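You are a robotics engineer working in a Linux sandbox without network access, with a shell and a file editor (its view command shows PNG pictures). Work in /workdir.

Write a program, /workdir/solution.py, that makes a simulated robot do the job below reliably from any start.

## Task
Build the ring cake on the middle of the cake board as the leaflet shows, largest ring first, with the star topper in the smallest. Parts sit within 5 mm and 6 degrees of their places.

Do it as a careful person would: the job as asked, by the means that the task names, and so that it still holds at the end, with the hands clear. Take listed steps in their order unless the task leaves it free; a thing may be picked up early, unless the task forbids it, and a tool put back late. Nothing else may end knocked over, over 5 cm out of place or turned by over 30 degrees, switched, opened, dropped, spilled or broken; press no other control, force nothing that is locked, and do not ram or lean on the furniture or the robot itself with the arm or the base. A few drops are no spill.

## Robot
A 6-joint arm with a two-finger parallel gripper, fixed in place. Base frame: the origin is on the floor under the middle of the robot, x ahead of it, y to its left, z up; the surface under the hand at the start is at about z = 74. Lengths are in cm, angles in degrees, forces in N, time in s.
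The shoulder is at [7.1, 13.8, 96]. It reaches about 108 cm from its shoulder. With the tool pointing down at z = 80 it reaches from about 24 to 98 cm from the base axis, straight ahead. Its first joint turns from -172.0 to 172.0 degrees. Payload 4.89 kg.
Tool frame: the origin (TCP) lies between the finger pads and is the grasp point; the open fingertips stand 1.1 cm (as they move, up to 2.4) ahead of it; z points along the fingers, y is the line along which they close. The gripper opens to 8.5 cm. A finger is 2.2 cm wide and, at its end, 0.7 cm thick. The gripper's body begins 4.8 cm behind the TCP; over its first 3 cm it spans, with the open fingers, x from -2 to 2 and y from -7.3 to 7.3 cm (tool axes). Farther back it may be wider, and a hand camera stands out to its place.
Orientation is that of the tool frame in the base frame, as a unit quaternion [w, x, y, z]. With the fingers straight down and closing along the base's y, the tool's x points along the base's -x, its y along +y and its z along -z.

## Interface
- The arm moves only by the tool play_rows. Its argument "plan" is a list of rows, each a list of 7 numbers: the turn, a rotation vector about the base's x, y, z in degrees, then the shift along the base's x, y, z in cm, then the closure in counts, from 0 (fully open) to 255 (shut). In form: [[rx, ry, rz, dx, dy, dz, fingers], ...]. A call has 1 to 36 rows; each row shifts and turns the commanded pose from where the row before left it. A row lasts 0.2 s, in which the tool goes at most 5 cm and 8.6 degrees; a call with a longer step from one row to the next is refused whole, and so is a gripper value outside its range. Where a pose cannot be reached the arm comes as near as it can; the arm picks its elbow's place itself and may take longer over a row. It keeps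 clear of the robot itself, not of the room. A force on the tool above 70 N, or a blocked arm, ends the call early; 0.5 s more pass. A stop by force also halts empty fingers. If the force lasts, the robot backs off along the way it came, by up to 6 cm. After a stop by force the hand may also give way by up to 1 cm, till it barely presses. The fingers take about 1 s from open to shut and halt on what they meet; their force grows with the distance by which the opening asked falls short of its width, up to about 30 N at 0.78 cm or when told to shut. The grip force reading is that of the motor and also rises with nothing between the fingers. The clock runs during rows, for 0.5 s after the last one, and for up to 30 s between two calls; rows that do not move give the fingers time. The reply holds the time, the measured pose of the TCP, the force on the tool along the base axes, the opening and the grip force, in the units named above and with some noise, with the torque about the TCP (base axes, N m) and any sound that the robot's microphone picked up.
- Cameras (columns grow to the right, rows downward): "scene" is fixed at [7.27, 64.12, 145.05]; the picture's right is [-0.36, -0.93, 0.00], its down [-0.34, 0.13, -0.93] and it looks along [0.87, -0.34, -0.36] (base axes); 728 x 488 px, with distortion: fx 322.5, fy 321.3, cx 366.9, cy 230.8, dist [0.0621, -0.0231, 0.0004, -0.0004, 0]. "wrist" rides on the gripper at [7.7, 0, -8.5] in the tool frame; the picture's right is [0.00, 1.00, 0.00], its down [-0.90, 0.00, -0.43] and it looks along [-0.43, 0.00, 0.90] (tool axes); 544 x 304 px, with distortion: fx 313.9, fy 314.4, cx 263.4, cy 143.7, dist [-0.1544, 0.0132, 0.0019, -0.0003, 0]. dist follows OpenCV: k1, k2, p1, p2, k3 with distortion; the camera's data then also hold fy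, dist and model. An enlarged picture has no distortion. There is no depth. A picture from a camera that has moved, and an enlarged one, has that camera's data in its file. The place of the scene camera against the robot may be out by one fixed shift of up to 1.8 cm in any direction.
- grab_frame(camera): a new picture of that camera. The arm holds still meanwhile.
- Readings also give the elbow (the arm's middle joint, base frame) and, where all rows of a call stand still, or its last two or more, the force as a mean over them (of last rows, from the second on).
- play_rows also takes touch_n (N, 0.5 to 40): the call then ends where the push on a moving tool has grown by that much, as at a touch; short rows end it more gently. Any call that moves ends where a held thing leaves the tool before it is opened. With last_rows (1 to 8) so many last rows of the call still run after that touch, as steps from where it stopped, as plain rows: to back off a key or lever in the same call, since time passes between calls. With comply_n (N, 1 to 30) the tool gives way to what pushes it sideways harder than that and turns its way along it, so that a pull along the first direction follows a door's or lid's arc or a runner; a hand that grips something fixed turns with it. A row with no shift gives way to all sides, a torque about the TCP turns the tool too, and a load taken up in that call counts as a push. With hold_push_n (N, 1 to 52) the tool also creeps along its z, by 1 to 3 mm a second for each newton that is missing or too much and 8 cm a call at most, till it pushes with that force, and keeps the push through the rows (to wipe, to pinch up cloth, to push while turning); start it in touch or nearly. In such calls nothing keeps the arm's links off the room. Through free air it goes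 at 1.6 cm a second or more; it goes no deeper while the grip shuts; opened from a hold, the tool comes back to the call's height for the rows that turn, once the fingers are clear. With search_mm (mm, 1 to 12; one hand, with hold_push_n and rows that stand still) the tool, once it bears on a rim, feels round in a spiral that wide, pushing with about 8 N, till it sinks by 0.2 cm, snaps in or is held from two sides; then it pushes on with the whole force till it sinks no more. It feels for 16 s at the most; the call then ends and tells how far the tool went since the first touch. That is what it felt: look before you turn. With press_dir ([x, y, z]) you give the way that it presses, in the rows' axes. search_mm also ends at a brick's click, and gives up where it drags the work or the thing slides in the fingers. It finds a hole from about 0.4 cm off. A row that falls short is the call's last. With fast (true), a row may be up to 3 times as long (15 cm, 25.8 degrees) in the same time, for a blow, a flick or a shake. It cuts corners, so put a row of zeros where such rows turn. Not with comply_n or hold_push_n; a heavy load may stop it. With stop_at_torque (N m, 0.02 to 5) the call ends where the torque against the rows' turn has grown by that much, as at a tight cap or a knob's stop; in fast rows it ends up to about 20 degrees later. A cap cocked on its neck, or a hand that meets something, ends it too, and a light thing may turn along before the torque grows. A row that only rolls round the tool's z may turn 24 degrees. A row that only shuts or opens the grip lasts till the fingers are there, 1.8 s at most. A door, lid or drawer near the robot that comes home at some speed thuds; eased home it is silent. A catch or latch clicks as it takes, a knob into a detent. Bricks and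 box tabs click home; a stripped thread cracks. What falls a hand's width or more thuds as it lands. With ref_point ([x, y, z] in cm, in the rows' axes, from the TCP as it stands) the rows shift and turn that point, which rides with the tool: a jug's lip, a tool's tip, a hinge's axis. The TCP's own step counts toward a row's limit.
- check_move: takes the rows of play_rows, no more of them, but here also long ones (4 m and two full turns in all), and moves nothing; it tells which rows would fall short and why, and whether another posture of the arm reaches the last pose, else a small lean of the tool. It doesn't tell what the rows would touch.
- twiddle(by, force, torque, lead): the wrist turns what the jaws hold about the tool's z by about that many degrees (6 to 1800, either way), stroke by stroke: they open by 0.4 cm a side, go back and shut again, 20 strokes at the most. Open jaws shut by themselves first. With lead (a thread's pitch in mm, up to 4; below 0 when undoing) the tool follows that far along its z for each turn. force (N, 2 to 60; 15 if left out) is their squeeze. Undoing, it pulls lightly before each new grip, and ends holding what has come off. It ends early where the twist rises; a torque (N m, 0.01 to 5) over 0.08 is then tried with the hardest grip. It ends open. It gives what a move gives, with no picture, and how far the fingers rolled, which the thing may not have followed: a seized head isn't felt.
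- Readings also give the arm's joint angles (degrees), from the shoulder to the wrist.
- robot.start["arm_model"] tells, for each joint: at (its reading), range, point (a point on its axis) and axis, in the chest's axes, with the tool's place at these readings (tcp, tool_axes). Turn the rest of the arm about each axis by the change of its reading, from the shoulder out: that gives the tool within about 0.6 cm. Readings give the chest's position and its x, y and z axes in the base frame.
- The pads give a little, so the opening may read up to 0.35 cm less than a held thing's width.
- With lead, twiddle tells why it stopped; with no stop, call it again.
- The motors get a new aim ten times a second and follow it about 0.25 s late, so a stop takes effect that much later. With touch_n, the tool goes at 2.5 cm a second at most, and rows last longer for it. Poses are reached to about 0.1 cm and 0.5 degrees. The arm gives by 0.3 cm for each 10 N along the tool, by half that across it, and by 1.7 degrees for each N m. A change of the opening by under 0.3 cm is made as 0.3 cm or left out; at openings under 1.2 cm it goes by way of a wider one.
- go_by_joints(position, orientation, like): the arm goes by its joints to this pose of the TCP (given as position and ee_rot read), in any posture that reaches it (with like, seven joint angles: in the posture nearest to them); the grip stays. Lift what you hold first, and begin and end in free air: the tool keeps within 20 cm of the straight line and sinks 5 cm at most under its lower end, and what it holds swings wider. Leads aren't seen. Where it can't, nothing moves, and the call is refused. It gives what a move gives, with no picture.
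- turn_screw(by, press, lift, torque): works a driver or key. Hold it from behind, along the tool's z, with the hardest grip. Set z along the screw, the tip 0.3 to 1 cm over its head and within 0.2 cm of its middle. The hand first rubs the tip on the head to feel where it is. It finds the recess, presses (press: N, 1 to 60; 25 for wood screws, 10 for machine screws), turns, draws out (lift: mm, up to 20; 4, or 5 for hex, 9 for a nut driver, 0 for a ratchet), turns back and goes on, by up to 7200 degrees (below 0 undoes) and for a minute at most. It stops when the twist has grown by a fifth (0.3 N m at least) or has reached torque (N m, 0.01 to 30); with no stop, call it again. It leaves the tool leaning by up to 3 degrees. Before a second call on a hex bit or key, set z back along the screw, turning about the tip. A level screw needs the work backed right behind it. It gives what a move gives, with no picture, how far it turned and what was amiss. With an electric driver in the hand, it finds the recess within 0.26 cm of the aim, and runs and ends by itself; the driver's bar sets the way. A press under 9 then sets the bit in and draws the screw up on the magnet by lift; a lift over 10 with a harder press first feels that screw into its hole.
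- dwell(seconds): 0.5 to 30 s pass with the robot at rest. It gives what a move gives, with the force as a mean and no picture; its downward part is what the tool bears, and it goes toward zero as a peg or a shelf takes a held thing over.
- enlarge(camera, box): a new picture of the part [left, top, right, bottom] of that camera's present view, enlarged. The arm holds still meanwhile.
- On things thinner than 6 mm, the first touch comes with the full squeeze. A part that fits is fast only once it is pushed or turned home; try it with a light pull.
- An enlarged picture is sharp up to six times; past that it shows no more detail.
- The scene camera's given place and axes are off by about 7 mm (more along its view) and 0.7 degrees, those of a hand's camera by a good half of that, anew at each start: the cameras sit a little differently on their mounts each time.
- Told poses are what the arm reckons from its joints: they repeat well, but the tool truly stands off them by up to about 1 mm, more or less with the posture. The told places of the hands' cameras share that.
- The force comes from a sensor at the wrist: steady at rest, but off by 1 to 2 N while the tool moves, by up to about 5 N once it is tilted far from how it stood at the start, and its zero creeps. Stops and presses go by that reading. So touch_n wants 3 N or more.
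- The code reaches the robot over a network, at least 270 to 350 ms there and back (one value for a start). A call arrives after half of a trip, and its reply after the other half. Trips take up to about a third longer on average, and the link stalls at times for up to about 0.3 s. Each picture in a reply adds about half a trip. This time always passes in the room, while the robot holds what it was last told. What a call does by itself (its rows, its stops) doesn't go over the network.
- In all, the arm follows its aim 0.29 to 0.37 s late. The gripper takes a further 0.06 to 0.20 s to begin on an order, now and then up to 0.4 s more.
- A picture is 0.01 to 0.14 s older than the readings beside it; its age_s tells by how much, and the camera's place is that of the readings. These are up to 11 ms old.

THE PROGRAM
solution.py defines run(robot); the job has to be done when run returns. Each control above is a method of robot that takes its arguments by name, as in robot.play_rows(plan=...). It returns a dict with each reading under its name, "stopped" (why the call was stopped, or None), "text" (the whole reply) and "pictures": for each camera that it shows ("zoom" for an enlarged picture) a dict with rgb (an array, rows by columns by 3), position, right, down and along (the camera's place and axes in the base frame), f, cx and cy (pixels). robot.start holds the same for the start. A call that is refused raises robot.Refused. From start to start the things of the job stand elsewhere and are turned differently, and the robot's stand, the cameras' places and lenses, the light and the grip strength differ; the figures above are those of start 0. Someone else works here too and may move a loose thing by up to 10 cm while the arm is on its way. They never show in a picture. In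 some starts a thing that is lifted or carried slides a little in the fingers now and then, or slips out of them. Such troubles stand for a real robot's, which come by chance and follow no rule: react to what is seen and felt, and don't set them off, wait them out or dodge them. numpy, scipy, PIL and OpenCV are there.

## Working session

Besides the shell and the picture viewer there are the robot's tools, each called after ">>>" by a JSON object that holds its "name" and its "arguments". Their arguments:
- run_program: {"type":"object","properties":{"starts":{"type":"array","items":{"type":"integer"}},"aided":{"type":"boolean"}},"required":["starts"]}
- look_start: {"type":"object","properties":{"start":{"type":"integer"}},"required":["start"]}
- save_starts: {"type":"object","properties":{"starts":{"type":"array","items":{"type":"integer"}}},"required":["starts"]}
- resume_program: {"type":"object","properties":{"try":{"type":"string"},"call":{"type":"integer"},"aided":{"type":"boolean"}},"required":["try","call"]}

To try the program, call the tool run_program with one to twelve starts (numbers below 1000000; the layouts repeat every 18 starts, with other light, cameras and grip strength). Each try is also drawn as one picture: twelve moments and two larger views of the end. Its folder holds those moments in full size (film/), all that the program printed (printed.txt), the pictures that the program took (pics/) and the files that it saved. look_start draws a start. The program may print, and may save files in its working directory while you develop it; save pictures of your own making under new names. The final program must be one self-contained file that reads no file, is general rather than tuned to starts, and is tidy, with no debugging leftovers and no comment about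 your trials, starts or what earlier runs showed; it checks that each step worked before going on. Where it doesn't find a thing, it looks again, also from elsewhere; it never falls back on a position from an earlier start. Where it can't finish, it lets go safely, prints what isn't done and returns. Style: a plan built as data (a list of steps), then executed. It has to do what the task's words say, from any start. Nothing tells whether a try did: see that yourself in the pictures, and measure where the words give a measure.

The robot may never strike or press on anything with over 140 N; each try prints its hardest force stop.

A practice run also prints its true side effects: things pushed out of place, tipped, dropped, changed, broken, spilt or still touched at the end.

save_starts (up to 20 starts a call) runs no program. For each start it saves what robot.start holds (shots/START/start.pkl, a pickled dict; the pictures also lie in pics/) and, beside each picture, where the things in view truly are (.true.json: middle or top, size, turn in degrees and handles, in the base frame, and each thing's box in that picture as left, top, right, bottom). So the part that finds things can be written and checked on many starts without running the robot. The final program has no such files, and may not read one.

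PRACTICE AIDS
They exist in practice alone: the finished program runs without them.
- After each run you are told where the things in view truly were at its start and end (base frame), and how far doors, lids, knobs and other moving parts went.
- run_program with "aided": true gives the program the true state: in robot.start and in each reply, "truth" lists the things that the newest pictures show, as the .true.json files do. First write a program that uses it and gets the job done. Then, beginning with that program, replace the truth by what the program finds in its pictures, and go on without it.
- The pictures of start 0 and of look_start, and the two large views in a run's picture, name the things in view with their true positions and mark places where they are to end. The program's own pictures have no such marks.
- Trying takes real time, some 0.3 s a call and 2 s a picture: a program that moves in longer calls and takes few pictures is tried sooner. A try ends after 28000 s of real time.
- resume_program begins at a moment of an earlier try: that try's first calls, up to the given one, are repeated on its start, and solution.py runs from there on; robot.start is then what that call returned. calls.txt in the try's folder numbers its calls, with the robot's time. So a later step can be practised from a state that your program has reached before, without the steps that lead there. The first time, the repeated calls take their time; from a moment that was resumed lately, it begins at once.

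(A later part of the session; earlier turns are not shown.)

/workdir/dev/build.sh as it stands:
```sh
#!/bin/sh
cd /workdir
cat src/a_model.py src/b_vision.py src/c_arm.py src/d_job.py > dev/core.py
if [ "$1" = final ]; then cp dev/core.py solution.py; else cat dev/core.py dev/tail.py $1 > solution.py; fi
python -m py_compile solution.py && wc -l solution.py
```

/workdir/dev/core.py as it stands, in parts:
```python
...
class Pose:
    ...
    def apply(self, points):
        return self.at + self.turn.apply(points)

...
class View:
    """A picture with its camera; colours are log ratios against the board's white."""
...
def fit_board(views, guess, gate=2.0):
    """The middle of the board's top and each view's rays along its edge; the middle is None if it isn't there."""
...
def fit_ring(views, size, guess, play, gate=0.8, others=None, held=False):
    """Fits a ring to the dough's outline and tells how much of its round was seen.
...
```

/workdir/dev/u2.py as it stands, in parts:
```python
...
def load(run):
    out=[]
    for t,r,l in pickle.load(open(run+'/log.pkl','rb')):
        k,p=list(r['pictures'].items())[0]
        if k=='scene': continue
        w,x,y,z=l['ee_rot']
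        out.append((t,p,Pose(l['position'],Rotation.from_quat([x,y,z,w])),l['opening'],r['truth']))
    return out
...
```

View /workdir/pics/m.png

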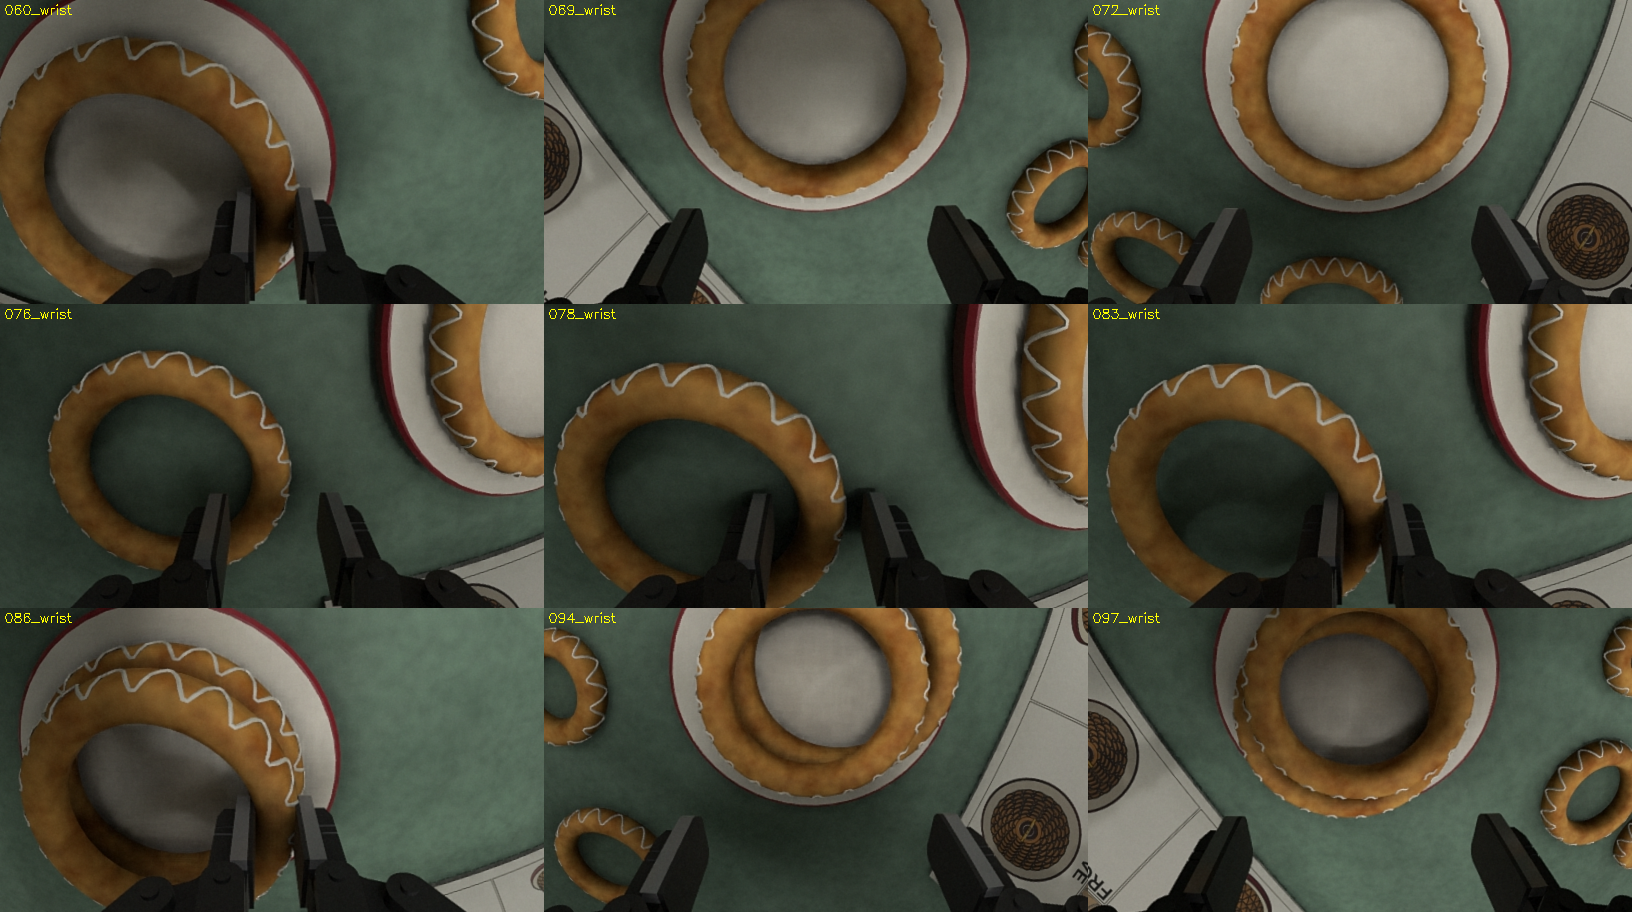

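```bash
cd /workdir; dev/build.sh; cat > dev/u4.py <<'E'
import sys,json; sys.path.insert(0,'dev')
from core import *
from PIL import Image
np.set_printoptions(precision=2,suppress=True)
for n in('083','086','094'):
    f='runs/010_start14/pics/%s_wrist'%n; p=json.load(open(f+'.json')); p['rgb']=np.array(Image.open(f+'.png').convert('RGB'))
    ax=np.array([p[k] for k in('right','down','along')]).T@np.array([[0,1,0],[-.9,0,-.43],[-.43,0,.9]]); R=Rotation.from_matrix(ax)
    v=View(p,Pose(np.array(p['position'])-R.apply([7.7,0,-8.5]),R),1.8 if n<'09' else 8.5,np.array([.05,-.48,.42,-.52,.03,.3]),(209,205,190))
    print(n,v.tool.at,fit_board([v],np.array([71.2,-7.3,75.2]))[0])
    for g in((71.2,-7.3),(72.5,-6)):
        r,c=fit_ring([v],0,Pose((*g,75.95)),(1,1,.03,.3,.3)); print('  ',r.at,c)
E
python dev/u4.py
```

```text
1145 solution.py
083 [ 74.88 -21.78  79.02] [71.17 -7.34 75.2 ]
   [71.16 -7.45 75.95] 0.3
   [71.16 -7.45 75.95] 0.3
086 [72.48 -2.59 80.67] [71.19 -7.41 75.2 ]
   [71.2  -7.47 75.94] 0.7333333333333333
   [71.89 -7.13 75.94] 0.26666666666666666
094 [ 72.13 -10.81  84.86] [71.32 -7.28 75.2 ]
   [71.31 -7.76 75.92] 0.6333333333333333
   [72.21 -6.16 75.97] 0.5333333333333333
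```

>>> {"name": "run_program", "arguments": {"starts": [14,0,1,10], "aided": true}}

```text
start 14: the program ran to its end; ended at 460 s after 205 calls; force stops 0; side effects: none; picture: runs/011_start14/film.png
truly, at the start (base frame, cm): cake board middle [71.1, -7.4, 74.6], turned -84.0 degrees; almond ring middle [75.3, 11.7, 74.7], turned 3.0 degrees; almond ring middle [73.5, -26.5, 74.7], turned 31.0 degrees; almond ring middle [58.0, -25.5, 74.7], turned 62.0 degrees; almond ring middle [58.0, 8.5, 74.7], turned 93.0 degrees; almond ring middle [54.4, -11.0, 74.7], turned 125.0 degrees; almond ring middle [52.6, 17.3, 74.7], turned 176.0 degrees; almond ring middle [53.0, -1.2, 74.7], turned -173.0 degrees; star topper middle [62.8, -43.9, 78.0], turned 120.0 degrees; topper rest middle [64.5, -35.2, 74.8], turned 0.0 degrees
truly, at the end (base frame, cm): cake board middle [71.1, -7.4, 74.6], turned -84.0 degrees; almond ring middle [71.1, -7.5, 75.9], turned 1.0 degrees; almond ring middle [71.1, -7.4, 77.4], turned 31.0 degrees; almond ring middle [71.2, -7.4, 78.9], turned 62.0 degrees; almond ring middle [71.3, -7.4, 80.4], turned 93.0 degrees; almond ring middle [71.2, -7.4, 81.9], turned 124.0 degrees; almond ring middle [71.2, -7.4, 83.4], turned 177.0 degrees; almond ring middle [71.2, -7.4, 84.9], turned -173.0 degrees; star topper middle [71.2, -7.4, 88.5], turned 89.0 degrees; topper rest middle [64.5, -35.2, 74.8], turned 0.0 degrees
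truly, parts that move: brown carton back top flap turns from 90 (shut) to 0 (open) degrees: 0 at the start, 0 to 0 on the way, 0 at the end; brown carton back wall turns from 90 (shut) to 0 (open) degrees: 178 at the start, 178 to 178 on the way, 178 at the end; brown carton back bottom flap turns from 90 (shut) to 0 (open) degrees: 0 at the start, 0 to 0 on the way, 0 at the end
The ring cake is built.
takes 8 [] 460s

start 0: the program ran to its end; ended at 1168 s after 553 calls; force stops 0; side effects: none; picture: runs/011_start0/film.png
truly, at the start (base frame, cm): cake board middle [75.0, -18.0, 74.6], turned -90.0 degrees; almond ring middle [80.9, 4.3, 74.7], turned -9.0 degrees; almond ring middle [79.7, -38.6, 74.7], turned 17.0 degrees; almond ring middle [63.0, -35.5, 74.7], turned 62.0 degrees; almond ring middle [63.0, -1.5, 74.7], turned 93.0 degrees; almond ring middle [58.9, -20.9, 74.7], turned 109.0 degrees; almond ring middle [67.6, 12.0, 74.7], turned 166.0 degrees; almond ring middle [61.1, -10.7, 74.7], turned -176.0 degrees; star topper middle [73.1, -53.5, 78.0], turned 98.0 degrees; red tape gun middle [70.4, 25.0, 76.9], turned 0.0 degrees
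truly, at the end (base frame, cm): cake board middle [75.0, -18.0, 74.6], turned -90.0 degrees; almond ring middle [75.0, -18.0, 75.9], turned -10.0 degrees; almond ring middle [75.1, -18.0, 77.4], turned 16.0 degrees; almond ring middle [75.1, -18.0, 78.9], turned 64.0 degrees; almond ring middle [75.1, -17.9, 80.4], turned 93.0 degrees; almond ring middle [75.2, -17.8, 81.9], turned 110.0 degrees; almond ring middle [75.6, -16.4, 83.4], turned 164.0 degrees; almond ring middle [76.0, -15.7, 84.9], turned -174.0 degrees; star topper middle [73.9, -54.9, 78.0], turned 101.0 degrees; topper rest middle [69.5, -45.2, 74.8], turned 0.0 degrees
truly, parts that move: brown carton right bottom flap turns from 90 (shut) to 0 (open) degrees: -0 at the start, -0 to -0 on the way, -0 at the end; brown carton right wall turns from 90 (shut) to 0 (open) degrees: 2 at the start, 2 to 2 on the way, 2 at the end; brown carton back wall turns from 90 (shut) to 0 (open) degrees: 178 at the start, 178 to 178 on the way, 178 at the end; brown carton back bottom flap turns from 90 (shut) to 0 (open) degrees: 0 at the start, 0 to 0 on the way, 0 at the end; brown carton back top flap turns from 90 (shut) to 0 (open) degrees: 0 at the start, 0 to 0 on the way, 0 at the end
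Could not set the star topper: the peg does not go into the ring. Not done: set the star topper; take the hand away.
takes 14 [] 1336s

start 1: the program ran to its end; ended at 577 s after 259 calls; force stops 0; side effects: none; picture: runs/011_start1/film.png
truly, at the start (base frame, cm): cake board middle [90.0, -18.0, 74.6], turned -90.0 degrees; almond ring middle [99.0, 0.6, 74.7], turned 176.0 degrees; almond ring middle [94.8, -37.5, 74.7], turned 29.0 degrees; almond ring middle [77.0, -33.7, 74.7], turned 94.0 degrees; almond ring middle [82.4, -1.5, 74.7], turned 96.0 degrees; almond ring middle [75.1, -20.0, 74.7], turned 96.0 degrees; almond ring middle [87.3, 12.8, 74.7], turned 6.0 degrees; almond ring middle [70.9, -7.6, 74.7], turned -166.0 degrees; star topper middle [76.0, -47.5, 78.0], turned -157.0 degrees
truly, at the end (base frame, cm): cake board middle [90.0, -18.0, 74.6], turned -90.0 degrees; almond ring middle [90.1, -17.9, 75.9], turned 163.0 degrees; almond ring middle [90.1, -18.0, 77.4], turned 74.0 degrees; almond ring middle [90.1, -18.1, 78.9], turned 92.0 degrees; almond ring middle [90.2, -18.1, 80.4], turned 97.0 degrees; almond ring middle [90.0, -18.0, 81.9], turned 97.0 degrees; almond ring middle [87.4, 12.5, 74.7], turned 16.0 degrees; almond ring middle [70.9, -7.6, 74.7], turned -166.0 degrees; star topper middle [76.0, -47.5, 78.0], turned -157.0 degrees; red tape gun middle [85.4, 25.0, 76.9], turned 0.0 degrees; brown carton right wall middle [83.0, 44.0, 74.4], turned to 2.0 degrees (shut 90.0, open 0.0)
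truly, parts that move: brown carton right wall turns from 90 (shut) to 0 (open) degrees: 2 at the start, 2 to 2 on the way, 2 at the end; brown carton back top flap turns from 90 (shut) to 0 (open) degrees: 0 at the start, 0 to 0 on the way, 0 at the end; brown carton back wall turns from 90 (shut) to 0 (open) degrees: 178 at the start, 178 to 178 on the way, 178 at the end; brown carton right bottom flap turns from 90 (shut) to 0 (open) degrees: -0 at the start, -0 to -0 on the way, -0 at the end; brown carton back bottom flap turns from 90 (shut) to 0 (open) degrees: 0 at the start, 0 to 0 on the way, 0 at the end
Could not stack ring 6: the fingers found nothing to hold. Not done: stack ring 6; stack ring 7; set the star topper; take the hand away.
takes 11 ['pinch[6.42]@166:stopped in row 6: the held thing left th', 'take_ring[5]@187:the ring is not where it was', 'reach_in@206:a finger touched something on its way do', 'lift[5]@231:stopped in row 4: the held thing left th', 'pinch[6.42]@255:the fingers found nothing to hold'] 531s

start 10: the program ran to its end; ended at 501 s after 232 calls; force stops 0; side effects: none; picture: runs/011_start10/film.png
truly, at the start (base frame, cm): cake board middle [40.3, -65.7, 74.6], turned -135.0 degrees; almond ring middle [61.0, -53.4, 74.7], turned -39.0 degrees; almond ring middle [29.6, -81.5, 74.7], turned -21.0 degrees; almond ring middle [18.0, -67.1, 74.7], turned 29.0 degrees; almond ring middle [40.2, -42.5, 74.7], turned 50.0 degrees; almond ring middle [26.2, -55.9, 74.7], turned 79.0 degrees; almond ring middle [51.7, -36.0, 74.7], turned -76.0 degrees; almond ring middle [34.6, -50.8, 74.7], turned 133.0 degrees; star topper middle [15.4, -89.0, 78.0], turned 49.0 degrees; topper rest middle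 [17.2, -81.1, 74.8], turned -45.0 degrees
truly, at the end (base frame, cm): cake board middle [40.3, -65.7, 74.6], turned -135.0 degrees; almond ring middle [40.4, -65.7, 75.9], turned -39.0 degrees; almond ring middle [40.4, -65.8, 77.4], turned -21.0 degrees; almond ring middle [40.4, -65.8, 78.9], turned 28.0 degrees; almond ring middle [40.4, -65.7, 80.4], turned 36.0 degrees; almond ring middle [40.4, -65.8, 81.9], turned 79.0 degrees; almond ring middle [40.3, -65.8, 83.4], turned -76.0 degrees; almond ring middle [40.3, -65.9, 84.9], turned 134.0 degrees; star topper middle [40.3, -65.9, 88.5], turned 45.0 degrees; topper rest middle [17.2, -81.1, 74.8], turned -45.0 degrees
truly, parts that move: brown carton right bottom flap turns from 90 (shut) to 0 (open) degrees: -0 at the start, -0 to -0 on the way, -0 at the end; brown carton right wall turns from 90 (shut) to 0 (open) degrees: 2 at the start, 2 to 2 on the way, 2 at the end; brown carton back bottom flap turns from 90 (shut) to 0 (open) degrees: 0 at the start, 0 to 0 on the way, 0 at the end; brown carton back wall turns from 90 (shut) to 0 (open) degrees: 178 at the start, 178 to 178 on the way, 178 at the end; brown carton back top flap turns from 90 (shut) to 0 (open) degrees: 0 at the start, 0 to 0 on the way, 0 at the end
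The ring cake is built.
takes 9 ['pinch[6.42]@143:stopped in row 10: the held thing left t'] 493s
```

```bash
cd /workdir; ls -la runs/011_start0 | head -12; grep -n "" runs/011_start0/log.txt | cut -d: -f2- | cut -c1-200 | awk '/stack_ring \[4\]/{p=1} p' | head -120
```

```text
total 96676
drwxr-xr-x  4 agent agent     4096 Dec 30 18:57 .
drwxr-xr-x 20 agent agent     4096 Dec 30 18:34 ..
-rw-r--r--  1 agent agent 97761870 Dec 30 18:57 calls.pkl
-rw-r--r--  1 agent agent    12137 Jan  1  1970 calls.txt
drwxr-xr-x  2 agent agent     4096 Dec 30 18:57 film
-rw-r--r--  1 agent agent  1070825 Jan  1  1970 film.png
-rw-r--r--  1 agent agent    46256 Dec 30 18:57 log.txt
drwxr-xr-x  2 agent agent    20480 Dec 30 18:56 pics
-rw-r--r--  1 agent agent      135 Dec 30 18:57 printed.txt
-rw-r--r--  1 agent agent    54983 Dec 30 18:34 solution.py
```

```bash
cd /workdir; cut -c1-190 runs/011_start0/log.txt | awk '/take_ring \[5\]/{p=1} p' | grep -v "fit_topper" | head -110
```

```text
135   310 > take_ring [5]
135   310   choose [8.12, 5] -> P([67.65 12.1  75.98] y45 t0.2) 
138   316   fit_ring [5, P([67.64 12.1  74.67] y0 t0.0), 0.8] -> (P([67.62 11.98 74.65] y0 t0.1), 1.0) 
138   316   fit_ring [5, P([67.64 12.1  74.66] y0 t0.2), 0.8] -> (P([67.67 12.02 74.55] y-0 t0.4), 1.0) 
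138   316   > reach_in [P([67.62 11.99 75.96] y45 t0.1)]
140   320   fit_ring [5, P([67.62 11.98 74.67] y0 t0.0), 0.8] -> (P([67.62 11.96 74.66] y0 t0.1), 0.9666666666666667) 
140   320   fit_ring [5, P([67.62 11.98 74.65] y0 t0.1), 0.8] -> (P([67.65 11.97 74.63] y-0 t0.6), 1.0) 
141   325      truth 5 [67.6, 11.9, 74.8] yaw 166.0 tilt 0
141   325   pinch [6.42, 5.0, np.float64(29.16)] -> None (6.4, 6.0)
141   325   > lift [5, P([-0.06 -0.    1.29] y45 t0.1), 2.5]
142   327        truth 5 [67.7, 12.0, 77.2] yaw 166.0 tilt 0
143   327   fit_ring [5, P([67.69 12.01 77.12] y0 t0.1)] -> (P([67.6  11.95 77.15] y0 t0.7), 1.0) 
143   327 take_ring [5] -> False 
143   327 choose [7.4, 5] -> P([ 75.09 -17.94  84.63] y30 t0.7) 
144   330 !! stopped in row 10: the held thing left the tool; the commanded pose is now the measured one None []
144   330    truth 5 [69.7, 3.5, 74.7] yaw 162.0 tilt 0
144   330 > let_go []
147   338 > survey []
159   357   locate_board [25] -> True [ 75.02 -17.94  75.12]
159   357   fit_ring [5, P([69.77  3.56 74.67] y0 t0.0), 0.8] -> (P([69.77  3.62 74.68] y0 t0.2), 1.0) 
159   357   fit_ring [5, P([69.77  3.56 74.67] y0 t0.0), 0.8] -> (P([69.72  3.59 74.87] y0 t6.1), 0.9666666666666667) 
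159   357   fit_ring [6, P([ 61.27 -10.69  74.67] y0 t0.0), 0.8] -> (P([ 61.18 -10.68  74.69] y0 t0.1), 1.0) 
159   357   fit_ring [6, P([ 61.27 -10.69  74.67] y0 t0.0), 0.8] -> (P([ 61.17 -10.71  74.8 ] y0 t4.9), 1.0) 
159   357 survey [] -> None [ 75.02 -17.94  75.12] 0.4 {0: P([ 75.08 -18.    75.83] y0 t0.0), 1: P([ 75.19 -17.98  77.31] y-0 t0.1), 2: P([ 75.11 -17.97  78.81] y-0 t0.1), 3: P([ 75.05 -17.9
159   357 > take_ring [5]
159   357   choose [8.12, 5] -> P([69.77  3.62 75.99] y0 t0.2) 
162   366   fit_ring [5, P([69.77  3.62 74.67] y0 t0.0), 0.8] -> (P([69.72  3.58 74.64] y-0 t0.1), 1.0) 
162   366   fit_ring [5, P([69.77  3.62 74.68] y0 t0.2), 0.8] -> (P([69.79  3.58 74.52] y0 t0.1), 1.0) 
162   366   > reach_in [P([69.72  3.58 75.96] y-0 t0.1)]
164   370   fit_ring [5, P([69.72  3.58 74.67] y0 t0.0), 0.8] -> (P([69.68  3.59 74.64] y-0 t0.2), 1.0) 
164   370   fit_ring [5, P([69.72  3.58 74.64] y-0 t0.1), 0.8] -> (P([69.75  3.58 74.56] y-0 t0.6), 1.0) 
165   375      truth 5 [69.7, 3.5, 74.8] yaw 163.0 tilt 0
166   377   pinch [6.42, 5.0, np.float64(29.16)] -> None (6.32, 4.2)
166   377   > lift [5, P([ 0.02 -0.    1.3 ] y-0 t0.3), 2.5]
167   379        truth 5 [69.7, 3.5, 77.2] yaw 163.0 tilt 0
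168   379      truth 5 [69.7, 3.5, 77.3] yaw 163.0 tilt 0
168   379   fit_ring [5, P([69.66  3.51 77.07] y-0 t0.2)] -> (P([69.65  3.62 77.22] y0 t0.7), 1.0) 
168   379 take_ring [5] -> False 
168   379 choose [7.32, 5] -> P([ 75.05 -18.05  84.52] y-0 t0.3) 
169   385    truth 5 [75.1, -18.1, 84.7] yaw 163.0 tilt 1
170   385 locate_board [] -> True [ 75.04 -17.92  75.12]
171   386    truth 5 [75.1, -18.0, 84.6] yaw 163.0 tilt 1
171   386 centre_over [] -> 1.3130567725616942 
172   390    truth 5 [75.1, -18.0, 83.5] yaw 163.0 tilt 0
172   390 lower [np.float64(1.3130567725616942)] -> 0.10305677256170043 
172   390 > release []
173   392      truth 5 [75.1, -18.0, 83.4] yaw 163.0 tilt 0
175   396 > inspect_ring [5, P([ 75.06 -17.92  83.47] y0 t0.4)]
180   407   locate_board [] -> True [ 75.03 -17.93  75.12]
180   407   fit_ring [5, P([ 75.06 -17.92  83.37] y0 t0.0), 0.8] -> (P([ 75.13 -17.91  83.36] y0 t0.1), 1.0) 
180   407   fit_ring [5, P([ 75.06 -17.92  83.47] y0 t0.4), 0.8] -> (P([ 75.16 -17.91  83.17] y0 t6.1), 1.0) 
180   407 > take_ring [6]
180   407   choose [6.8500000000000005, 6] -> P([ 61.18 -10.68  76.28] y-15 t0.1) 
183   413   fit_ring [6, P([ 61.18 -10.68  74.67] y0 t0.0), 0.8] -> (P([ 61.14 -10.69  74.66] y-0 t0.1), 1.0) 
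183   413   fit_ring [6, P([ 61.18 -10.68  74.69] y0 t0.1), 0.8] -> (P([ 61.14 -10.7   74.67] y-0 t1.5), 1.0) 
183   413   > reach_in [P([ 61.14 -10.7   76.25] y-15 t0.1)]
185   418   fit_ring [6, P([ 61.14 -10.69  74.67] y0 t0.0), 0.8] -> (P([ 61.13 -10.67  74.66] y-0 t0.1), 1.0) 
185   418   fit_ring [6, P([ 61.14 -10.69  74.66] y-0 t0.1), 0.8] -> (P([ 61.04 -10.64  74.8 ] y-0 t2.4), 1.0) 
186   422      truth 6 [61.2, -10.7, 74.8] yaw -177.0 tilt 0
187   425      truth 6 [61.2, -10.7, 74.7] yaw -177.0 tilt 0
187   425   pinch [5.15, 5.0, np.float64(29.16)] -> None (5.09, 4.7)
187   425   > lift [6, P([ 0.09 -0.    1.65] y-15 t0.2), 2.5]
188   426        truth 6 [61.1, -10.6, 77.2] yaw -177.0 tilt 0
189   426   fit_ring [6, P([ 61.09 -10.62  77.11] y-0 t0.1)] -> (P([ 61.05 -10.49  77.21] y0 t0.6), 1.0) 
189   426 take_ring [6] -> False 
189   426 choose [6.09, 6] -> P([ 75.14 -18.09  86.42] y-15 t0.6) 
190   432    truth 6 [75.2, -18.1, 86.1] yaw -177.0 tilt 1
191   432 locate_board [] -> True [ 75.02 -17.94  75.12]
192   434    truth 6 [75.1, -18.1, 86.1] yaw -177.0 tilt 1
192   434 centre_over [] -> 1.292670123436821 
193   438    truth 6 [75.1, -18.1, 84.9] yaw -177.0 tilt 0
193   438 lower [np.float64(1.292670123436821)] -> 0.05267012343682609 
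193   438 > release []
196   443 > inspect_ring [6, P([ 75.02 -17.97  84.92] y0 t0.1)]
201   455   locate_board [] -> True [ 75.02 -17.92  75.12]
201   455   fit_ring [6, P([ 75.02 -17.97  84.87] y0 t0.0), 0.8] -> (P([ 75.1  -18.02  84.83] y0 t0.1), 0.9666666666666667) 
201   455   fit_ring [6, P([ 75.02 -17.97  84.92] y0 t0.1), 0.8] -> (P([ 75.13 -18.03  84.65] y0 t3.4), 0.9666666666666667) 
202   457 > measure_topper [P([ 72.77 -52.94  73.92] y0 t0.0)]
208   466 measure_topper [P([ 72.77 -52.94  73.92] y0 t0.0)] -> P([ 73.16 -53.36  73.91] y100 t0.1) 
208   466 > take_topper []
208   466   choose [3.5, 'topper'] -> P([ 73.15 -53.36  81.02] y-80 t0.1) 
212   473   > reach_in [P([ 73.15 -53.36  81.02] y-80 t0.1)]
214   482      truth star topper [73.2, -53.4, 78.0] yaw 101.0 tilt 0
214   482   > lift ['topper', P([-0.02 -0.    7.17] y-180 t0.1), 2.0]
215   484        truth star topper [73.2, -53.4, 80.0] yaw 101.0 tilt 0
216   484      truth star topper [73.2, -53.5, 80.0] yaw 101.0 tilt 0
217   484   measure_held_topper [] -> None ('topper', P([-0.16  0.07  7.34] y-180 t2.1))
217   484 choose [1.4, 'topper'] -> P([ 75.03 -18.14  91.76] y-89 t2.1) 
218   492    truth 4 [75.0, -18.0, 81.9] yaw 110.0 tilt 0
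218   492    truth 5 [75.3, -16.8, 83.4] yaw 164.0 tilt 0
218   492    truth 6 [75.4, -16.0, 84.9] yaw -175.0 tilt 0
218   492    truth star topper [74.9, -19.3, 89.0] yaw 90.0 tilt 2
220   492 measure_held_topper [] -> None ('topper', P([-0.16  0.07  7.34] y-180 t2.1))
220   492 centre_over [] -> 3.004299969875703 
221   495    truth star topper [74.9, -19.3, 88.5] yaw 90.0 tilt 2
222   497 lower [np.float64(3.004299969875703)] -> 2.514299969875694 
223   498    truth star topper [74.9, -19.3, 90.0] yaw 90.0 tilt 2
225   498 measure_held_topper [] -> None ('topper', P([-0.16  0.07  7.34] y-180 t2.1))
225   498 centre_over [] -> 3.97417178982073 
226   504    truth star topper [75.0, -19.3, 88.5] yaw 90.0 tilt 2
227   506    truth 5 [75.3, -16.7, 83.4] yaw 164.0 tilt 0
227   506 lower [np.float64(3.97417178982073)] -> 2.4541717898207196 
228   507    truth 6 [75.5, -16.0, 84.9] yaw -175.0 tilt 0
228   507    truth star topper [75.0, -19.3, 89.9] yaw 90.0 tilt 2
230   507 measure_held_topper [] -> None ('topper', P([-1.24 -0.02  8.92] y-179 t5.8))
231   510    truth star topper [75.1, -18.2, 89.9] yaw 90.0 tilt 2
231   510 centre_over [] -> 2.2874308449331977 
232   512    truth star topper [75.1, -18.3, 89.7] yaw 90.0 tilt 2
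233   513    truth star topper [75.2, -18.2, 89.7] yaw 90.0 tilt 2
233   513 lower [np.float64(2.2874308449331977)] -> 2.0374308449331977 
```

```bash
cd /workdir; ls; wc -l src/*; cat src/a_model.py src/c_arm.py
```

```text
__pycache__
dev
overview.py
pics
runs
shots
solution.py
src
start0
  150 src/a_model.py
  379 src/b_vision.py
   98 src/c_arm.py
  460 src/d_job.py
 1087 total
"""Builds the ring cake: seven almond rings, largest first, and the star topper in the smallest.

Lengths are in cm, angles in degrees, forces in N, all in the robot's base frame.
"""
import contextlib
import itertools

import cv2
import numpy as np
from scipy.ndimage import map_coordinates
from scipy.optimize import least_squares
from scipy.spatial.transform import Rotation

TABLE_GUESS = 74.0
WHITE_OVER_TABLE = (2.43, 2.01, 2.19)  # red, green and blue of the board against the green table
BOARD_HEIGHT = 1.2
BOARD_RADIUS = 8.23  # of the white top, inside the red rim

RING_HEIGHT = 1.5
RING_RADII = (5.6, 4.95, 4.3, 3.65, 3.0, 2.35, 1.7)  # to the middle of the wall
RING_WIDTHS = (1.85, 1.85, 1.88, 1.88, 1.9, 6.42, 5.15)  # of the wall, or across the two smallest
RING_SQUEEZE = (9.0, 8.0, 7.0, 6.0, 6.0, 5.0, 5.0)
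RING_SECTION = np.array([(0.92, -0.63), (0.95, -0.25), (0.89, 0.23), (0.68, 0.65), (0.2, 0.75),
                         (-0.59, 0.63), (-0.79, 0.11), (-0.83, -0.44), (-0.76, -0.63)])

# The topper's frame lies at the foot of its peg, with z up through the star and x in the star's plane.
PEG_LENGTH = 1.2
BODY_PROFILE = ((1.6, 1.2), (1.6, 2.2), (0.87, 2.8))
BODY_HEIGHT = 1.9
STAR_HEIGHT = 5.7
STAR_RADII = (2.3, 1.05)
STAR_THICKNESS = 0.4

FULL_OPENING = 8.53
UP = np.array([0.0, 0.0, 1.0])
LEVEL = Rotation.identity()
DOWN = Rotation.from_quat([0, 1, 0, 0])


class Mishap(Exception):
    """A step did not work out; a fresh look and another try may mend it."""


# ---------------------------------------------------------------- geometry

def unit(vectors):
    return vectors / np.linalg.norm(vectors, axis=-1, keepdims=True)


def wrap(angle):
    return (angle + 180) % 360 - 180


def bearing(vector):
    return np.degrees(np.arctan2(vector[1], vector[0]))


def about(axis, angle):
    return Rotation.from_euler(axis, angle, degrees=True)


def circle(count):
    angles = np.linspace(0, 2 * np.pi, count, endpoint=False)
    return np.c_[np.cos(angles), np.sin(angles), 0 * angles]


class Pose:
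    def __init__(self, at=(0, 0, 0), turn=LEVEL):
        self.at, self.turn = np.array(at, float), turn

    def __mul__(self, other):
        return Pose(self.apply(other.at), self.turn * other.turn)

    def inv(self):
        return Pose(-self.turn.inv().apply(self.at), self.turn.inv())

    def apply(self, points):
        return self.at + self.turn.apply(points)

    def shifted(self, shift):
        return Pose(self.at + shift, self.turn)

    def backed(self, distance):
        return self.shifted(-distance * self.axis)

    def nudged(self, change):
        """Shifted and turned along its own axes."""
        return self * Pose(change[:3], Rotation.from_rotvec(change[3:6], degrees=True))

    def distance(self, other):
        return np.linalg.norm(self.at - other.at)

    @property
    def axis(self):
        return self.turn.apply(UP)

    @property
    def tilt(self):
        return np.degrees(np.arccos(min(1.0, abs(self.axis[2]))))

    @property
    def yaw(self):
        return bearing(self.turn.apply([0, 1, 0])) - 90


def fingertip_reach(opening):
    """How far the fingertips stand ahead of the TCP."""
    return np.sqrt(5.715 ** 2 - (opening / 2 - 0.6) ** 2) - 3.19


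def finger_boxes(opening):
    half, tip = opening / 2, fingertip_reach(opening)
    boxes = [(1.15, (0.0, 0.75), (3.9, 0.0)), (1.1, (0.3, 1.4), (4.5, 1.2)),
             (1.8, (0.1, 2.0), (5.6, 4.3)), (1.8, (0.1, 3.8), (7.5, 5.7))]
    return [((-x, x), side * (half + np.array(ys)), tip - np.array(zs)) for x, ys, zs in boxes for side in (-1, 1)]


def box_cloud(box, pitch):
    steps = [np.linspace(low, high, 2 + int(abs(high - low) / pitch)) for low, high in box]
    return np.array(list(itertools.product(*steps)))


def hand_cloud(opening):
    body, camera = ((-3.8, 3.8), (-7.3, 7.3), (-8, -4.8)), ((4, 10.5), (-4.5, 4.5), (-10, -6.5))
    return np.vstack([box_cloud(box, 0.6) for box in finger_boxes(opening)] + [box_cloud(box, 1.3) for box in (body, camera)])


def turned_cloud(profile):
    """Points on circles of the given (radius, height)."""
    return np.vstack([radius * circle(4 + int(radius * 35)) + height * UP for radius, height in profile])


def ring_cloud(size):
    return turned_cloud(itertools.product(RING_RADII[size] + np.linspace(-0.85, 0.95, 10), (-0.75, 0.75)))


def star_parts():
    """The star and its stem as convex pieces."""
    corners = circle(10)[:, [1, 2, 0]] * np.tile(STAR_RADII, 5)[:, None] + STAR_HEIGHT * UP
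    faces = np.array([[0, -0.5, 0], [0, 0.5, 0]]) * STAR_THICKNESS
    points = [np.vstack([corners[[i - 5, i - 1, i, i + 1]] + face for face in faces]) for i in range(0, 10, 2)]
    return points + [np.vstack([0.16 * circle(4) + height * UP for height in (2.8, STAR_HEIGHT)])]


BOARD_CLOUD = turned_cloud(itertools.product(np.arange(0, 8.55, 0.17), (-BOARD_HEIGHT, 0)))
TOPPER_CLOUD = turned_cloud((r, z) for z in np.arange(0, 8.1, 0.5)
                            for r in np.arange(np.interp(z, (1, 1.2, 3, 4, 6.5, 8), (0.7, 1.6, 1.6, 1.6, 2.3, 0.3)), 0, -0.2))
BODY_PARTS = np.array([np.vstack([radius * circle(32) + height * UP for radius, height in BODY_PROFILE])])
STAR_PARTS = np.array(star_parts())


# ---------------------------------------------------------------- the arm

class Arm:
    """Moves the tool and the fingers, and keeps the latest readings."""

    def __init__(self, robot):
        self.robot = robot
        self.shoulder = np.add(robot.start["chest position"], robot.start["arm_model"]["point"][0])
        self.asked = FULL_OPENING
        self.read(robot.start)

    def read(self, reply):
        self.pose = Pose(reply["position"], Rotation.from_quat(np.roll(reply["ee_rot"], -1)))
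        self.opening, self.squeeze = reply["opening"], reply["grasp_force"]

    def slack(self, pose):
        """How much reach the arm has to spare at this pose."""
        wrist = pose.backed(24.2).at - self.shoulder
        ahead = np.sqrt(max(wrist[:2] @ wrist[:2] - 13.4 ** 2, 0)) - 10
        return 82 - np.hypot(ahead, wrist[2])

    def within_reach(self, pose):
        inward = unit((self.shoulder - pose.at) * (1, 1, 0))
        for _ in range(100):
            if self.slack(pose) > 0.7:
                break
            pose = pose.shifted(0.5 * inward)
        return pose

    def swing(self, pose):
        """How far the hand is turned from the way that the arm points."""
        return wrap(pose.yaw - bearing(pose.at - self.shoulder))

    def between(self, start, goal, pace, turning=7.0):
        """Poses in even steps from start to goal; the hand never turns through the wrist's stop."""
        yaws = np.array([bearing(pose.at - self.shoulder) + self.swing(pose) for pose in (start, goal)])
        leans = [about("z", -yaw) * pose.turn for yaw, pose in zip(yaws, (start, goal))]
        spin, bend = yaws[1] - yaws[0], (leans[1] * leans[0].inv()).as_rotvec()
        count = int(max(start.distance(goal) / pace, (abs(spin) + np.degrees(np.linalg.norm(bend))) / turning)) + 1
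        return [Pose(start.at + part * (goal.at - start.at), about("z", yaws[0] + part * spin) * Rotation.from_rotvec(part * bend) * leans[0])
                for part in np.linspace(0, 1, count + 1)]

    def row(self, turn=(0, 0, 0), shift=(0, 0, 0)):
        return [float(value) for value in (*turn, *shift, np.clip(255 * (1 - self.asked / FULL_OPENING), 0, 255))]

    def play(self, rows, **guard):
        """Plays the rows; tells whether a touch ended them."""
        for first in range(0, len(rows), 36):
            reply = self.robot.play_rows(plan=rows[first:first + 36], **guard)
            self.read(reply)
            if reply["stopped"]:
                if guard and "as much as was asked" in reply["stopped"]:
                    return True
                raise Mishap(reply["stopped"])
        return False

    def follow(self, path, pace=3.0, **guard):
        """Goes through the poses, resting a moment at sharp corners."""
        rows, last, way = [], self.pose, np.zeros(3)
        for goal in path:
            if last.distance(goal) > 0.02:
                before, way = way, unit(goal.at - last.at)
                rows += [self.row()] * int(before.any() and before @ way < 0.7)
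            steps = self.between(last, goal, pace)
            for a, b in zip(steps, steps[1:]):
                turn = (b.turn * a.turn.inv()).as_rotvec(degrees=True)
                rows.append(self.row(turn.round(4), b.at - a.at))
            last = goal
        return self.play(rows, **guard)

    def shift(self, shift, pace=1.0):
        self.follow([self.pose.shifted(shift)], pace)

    def feel(self, shift, pace=0.12):
        """Moves slowly until something is touched; tells whether it was."""
        return self.follow([self.pose.shifted(shift)], pace, touch_n=3.0)

    def set_opening(self, *openings):
        rows = []
        for self.asked in openings:
            rows += [self.row()] * 2
        self.play(rows)

    def pinch(self, width, force, stiffness):
        """Closes in small steps until a soft thing of about that width is held with about that force."""
        for _ in range(4):
            aim = width - force / stiffness
            self.set_opening(*[aim + 0.36 * step for step in (4, 3, 2, 1) if aim + 0.36 * step < max(self.opening - 0.3, aim + 0.8)], aim)
            if 0.8 * force < self.squeeze < 1.7 * force:
                return
            width = aim + self.squeeze / stiffness if self.squeeze > 1 else width - 0.2
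        if self.squeeze < 0.5 * force:
            raise Mishap("the fingers found nothing to hold")

    def holds(self):
        return self.squeeze > 1.2 and self.opening > 0.2
```

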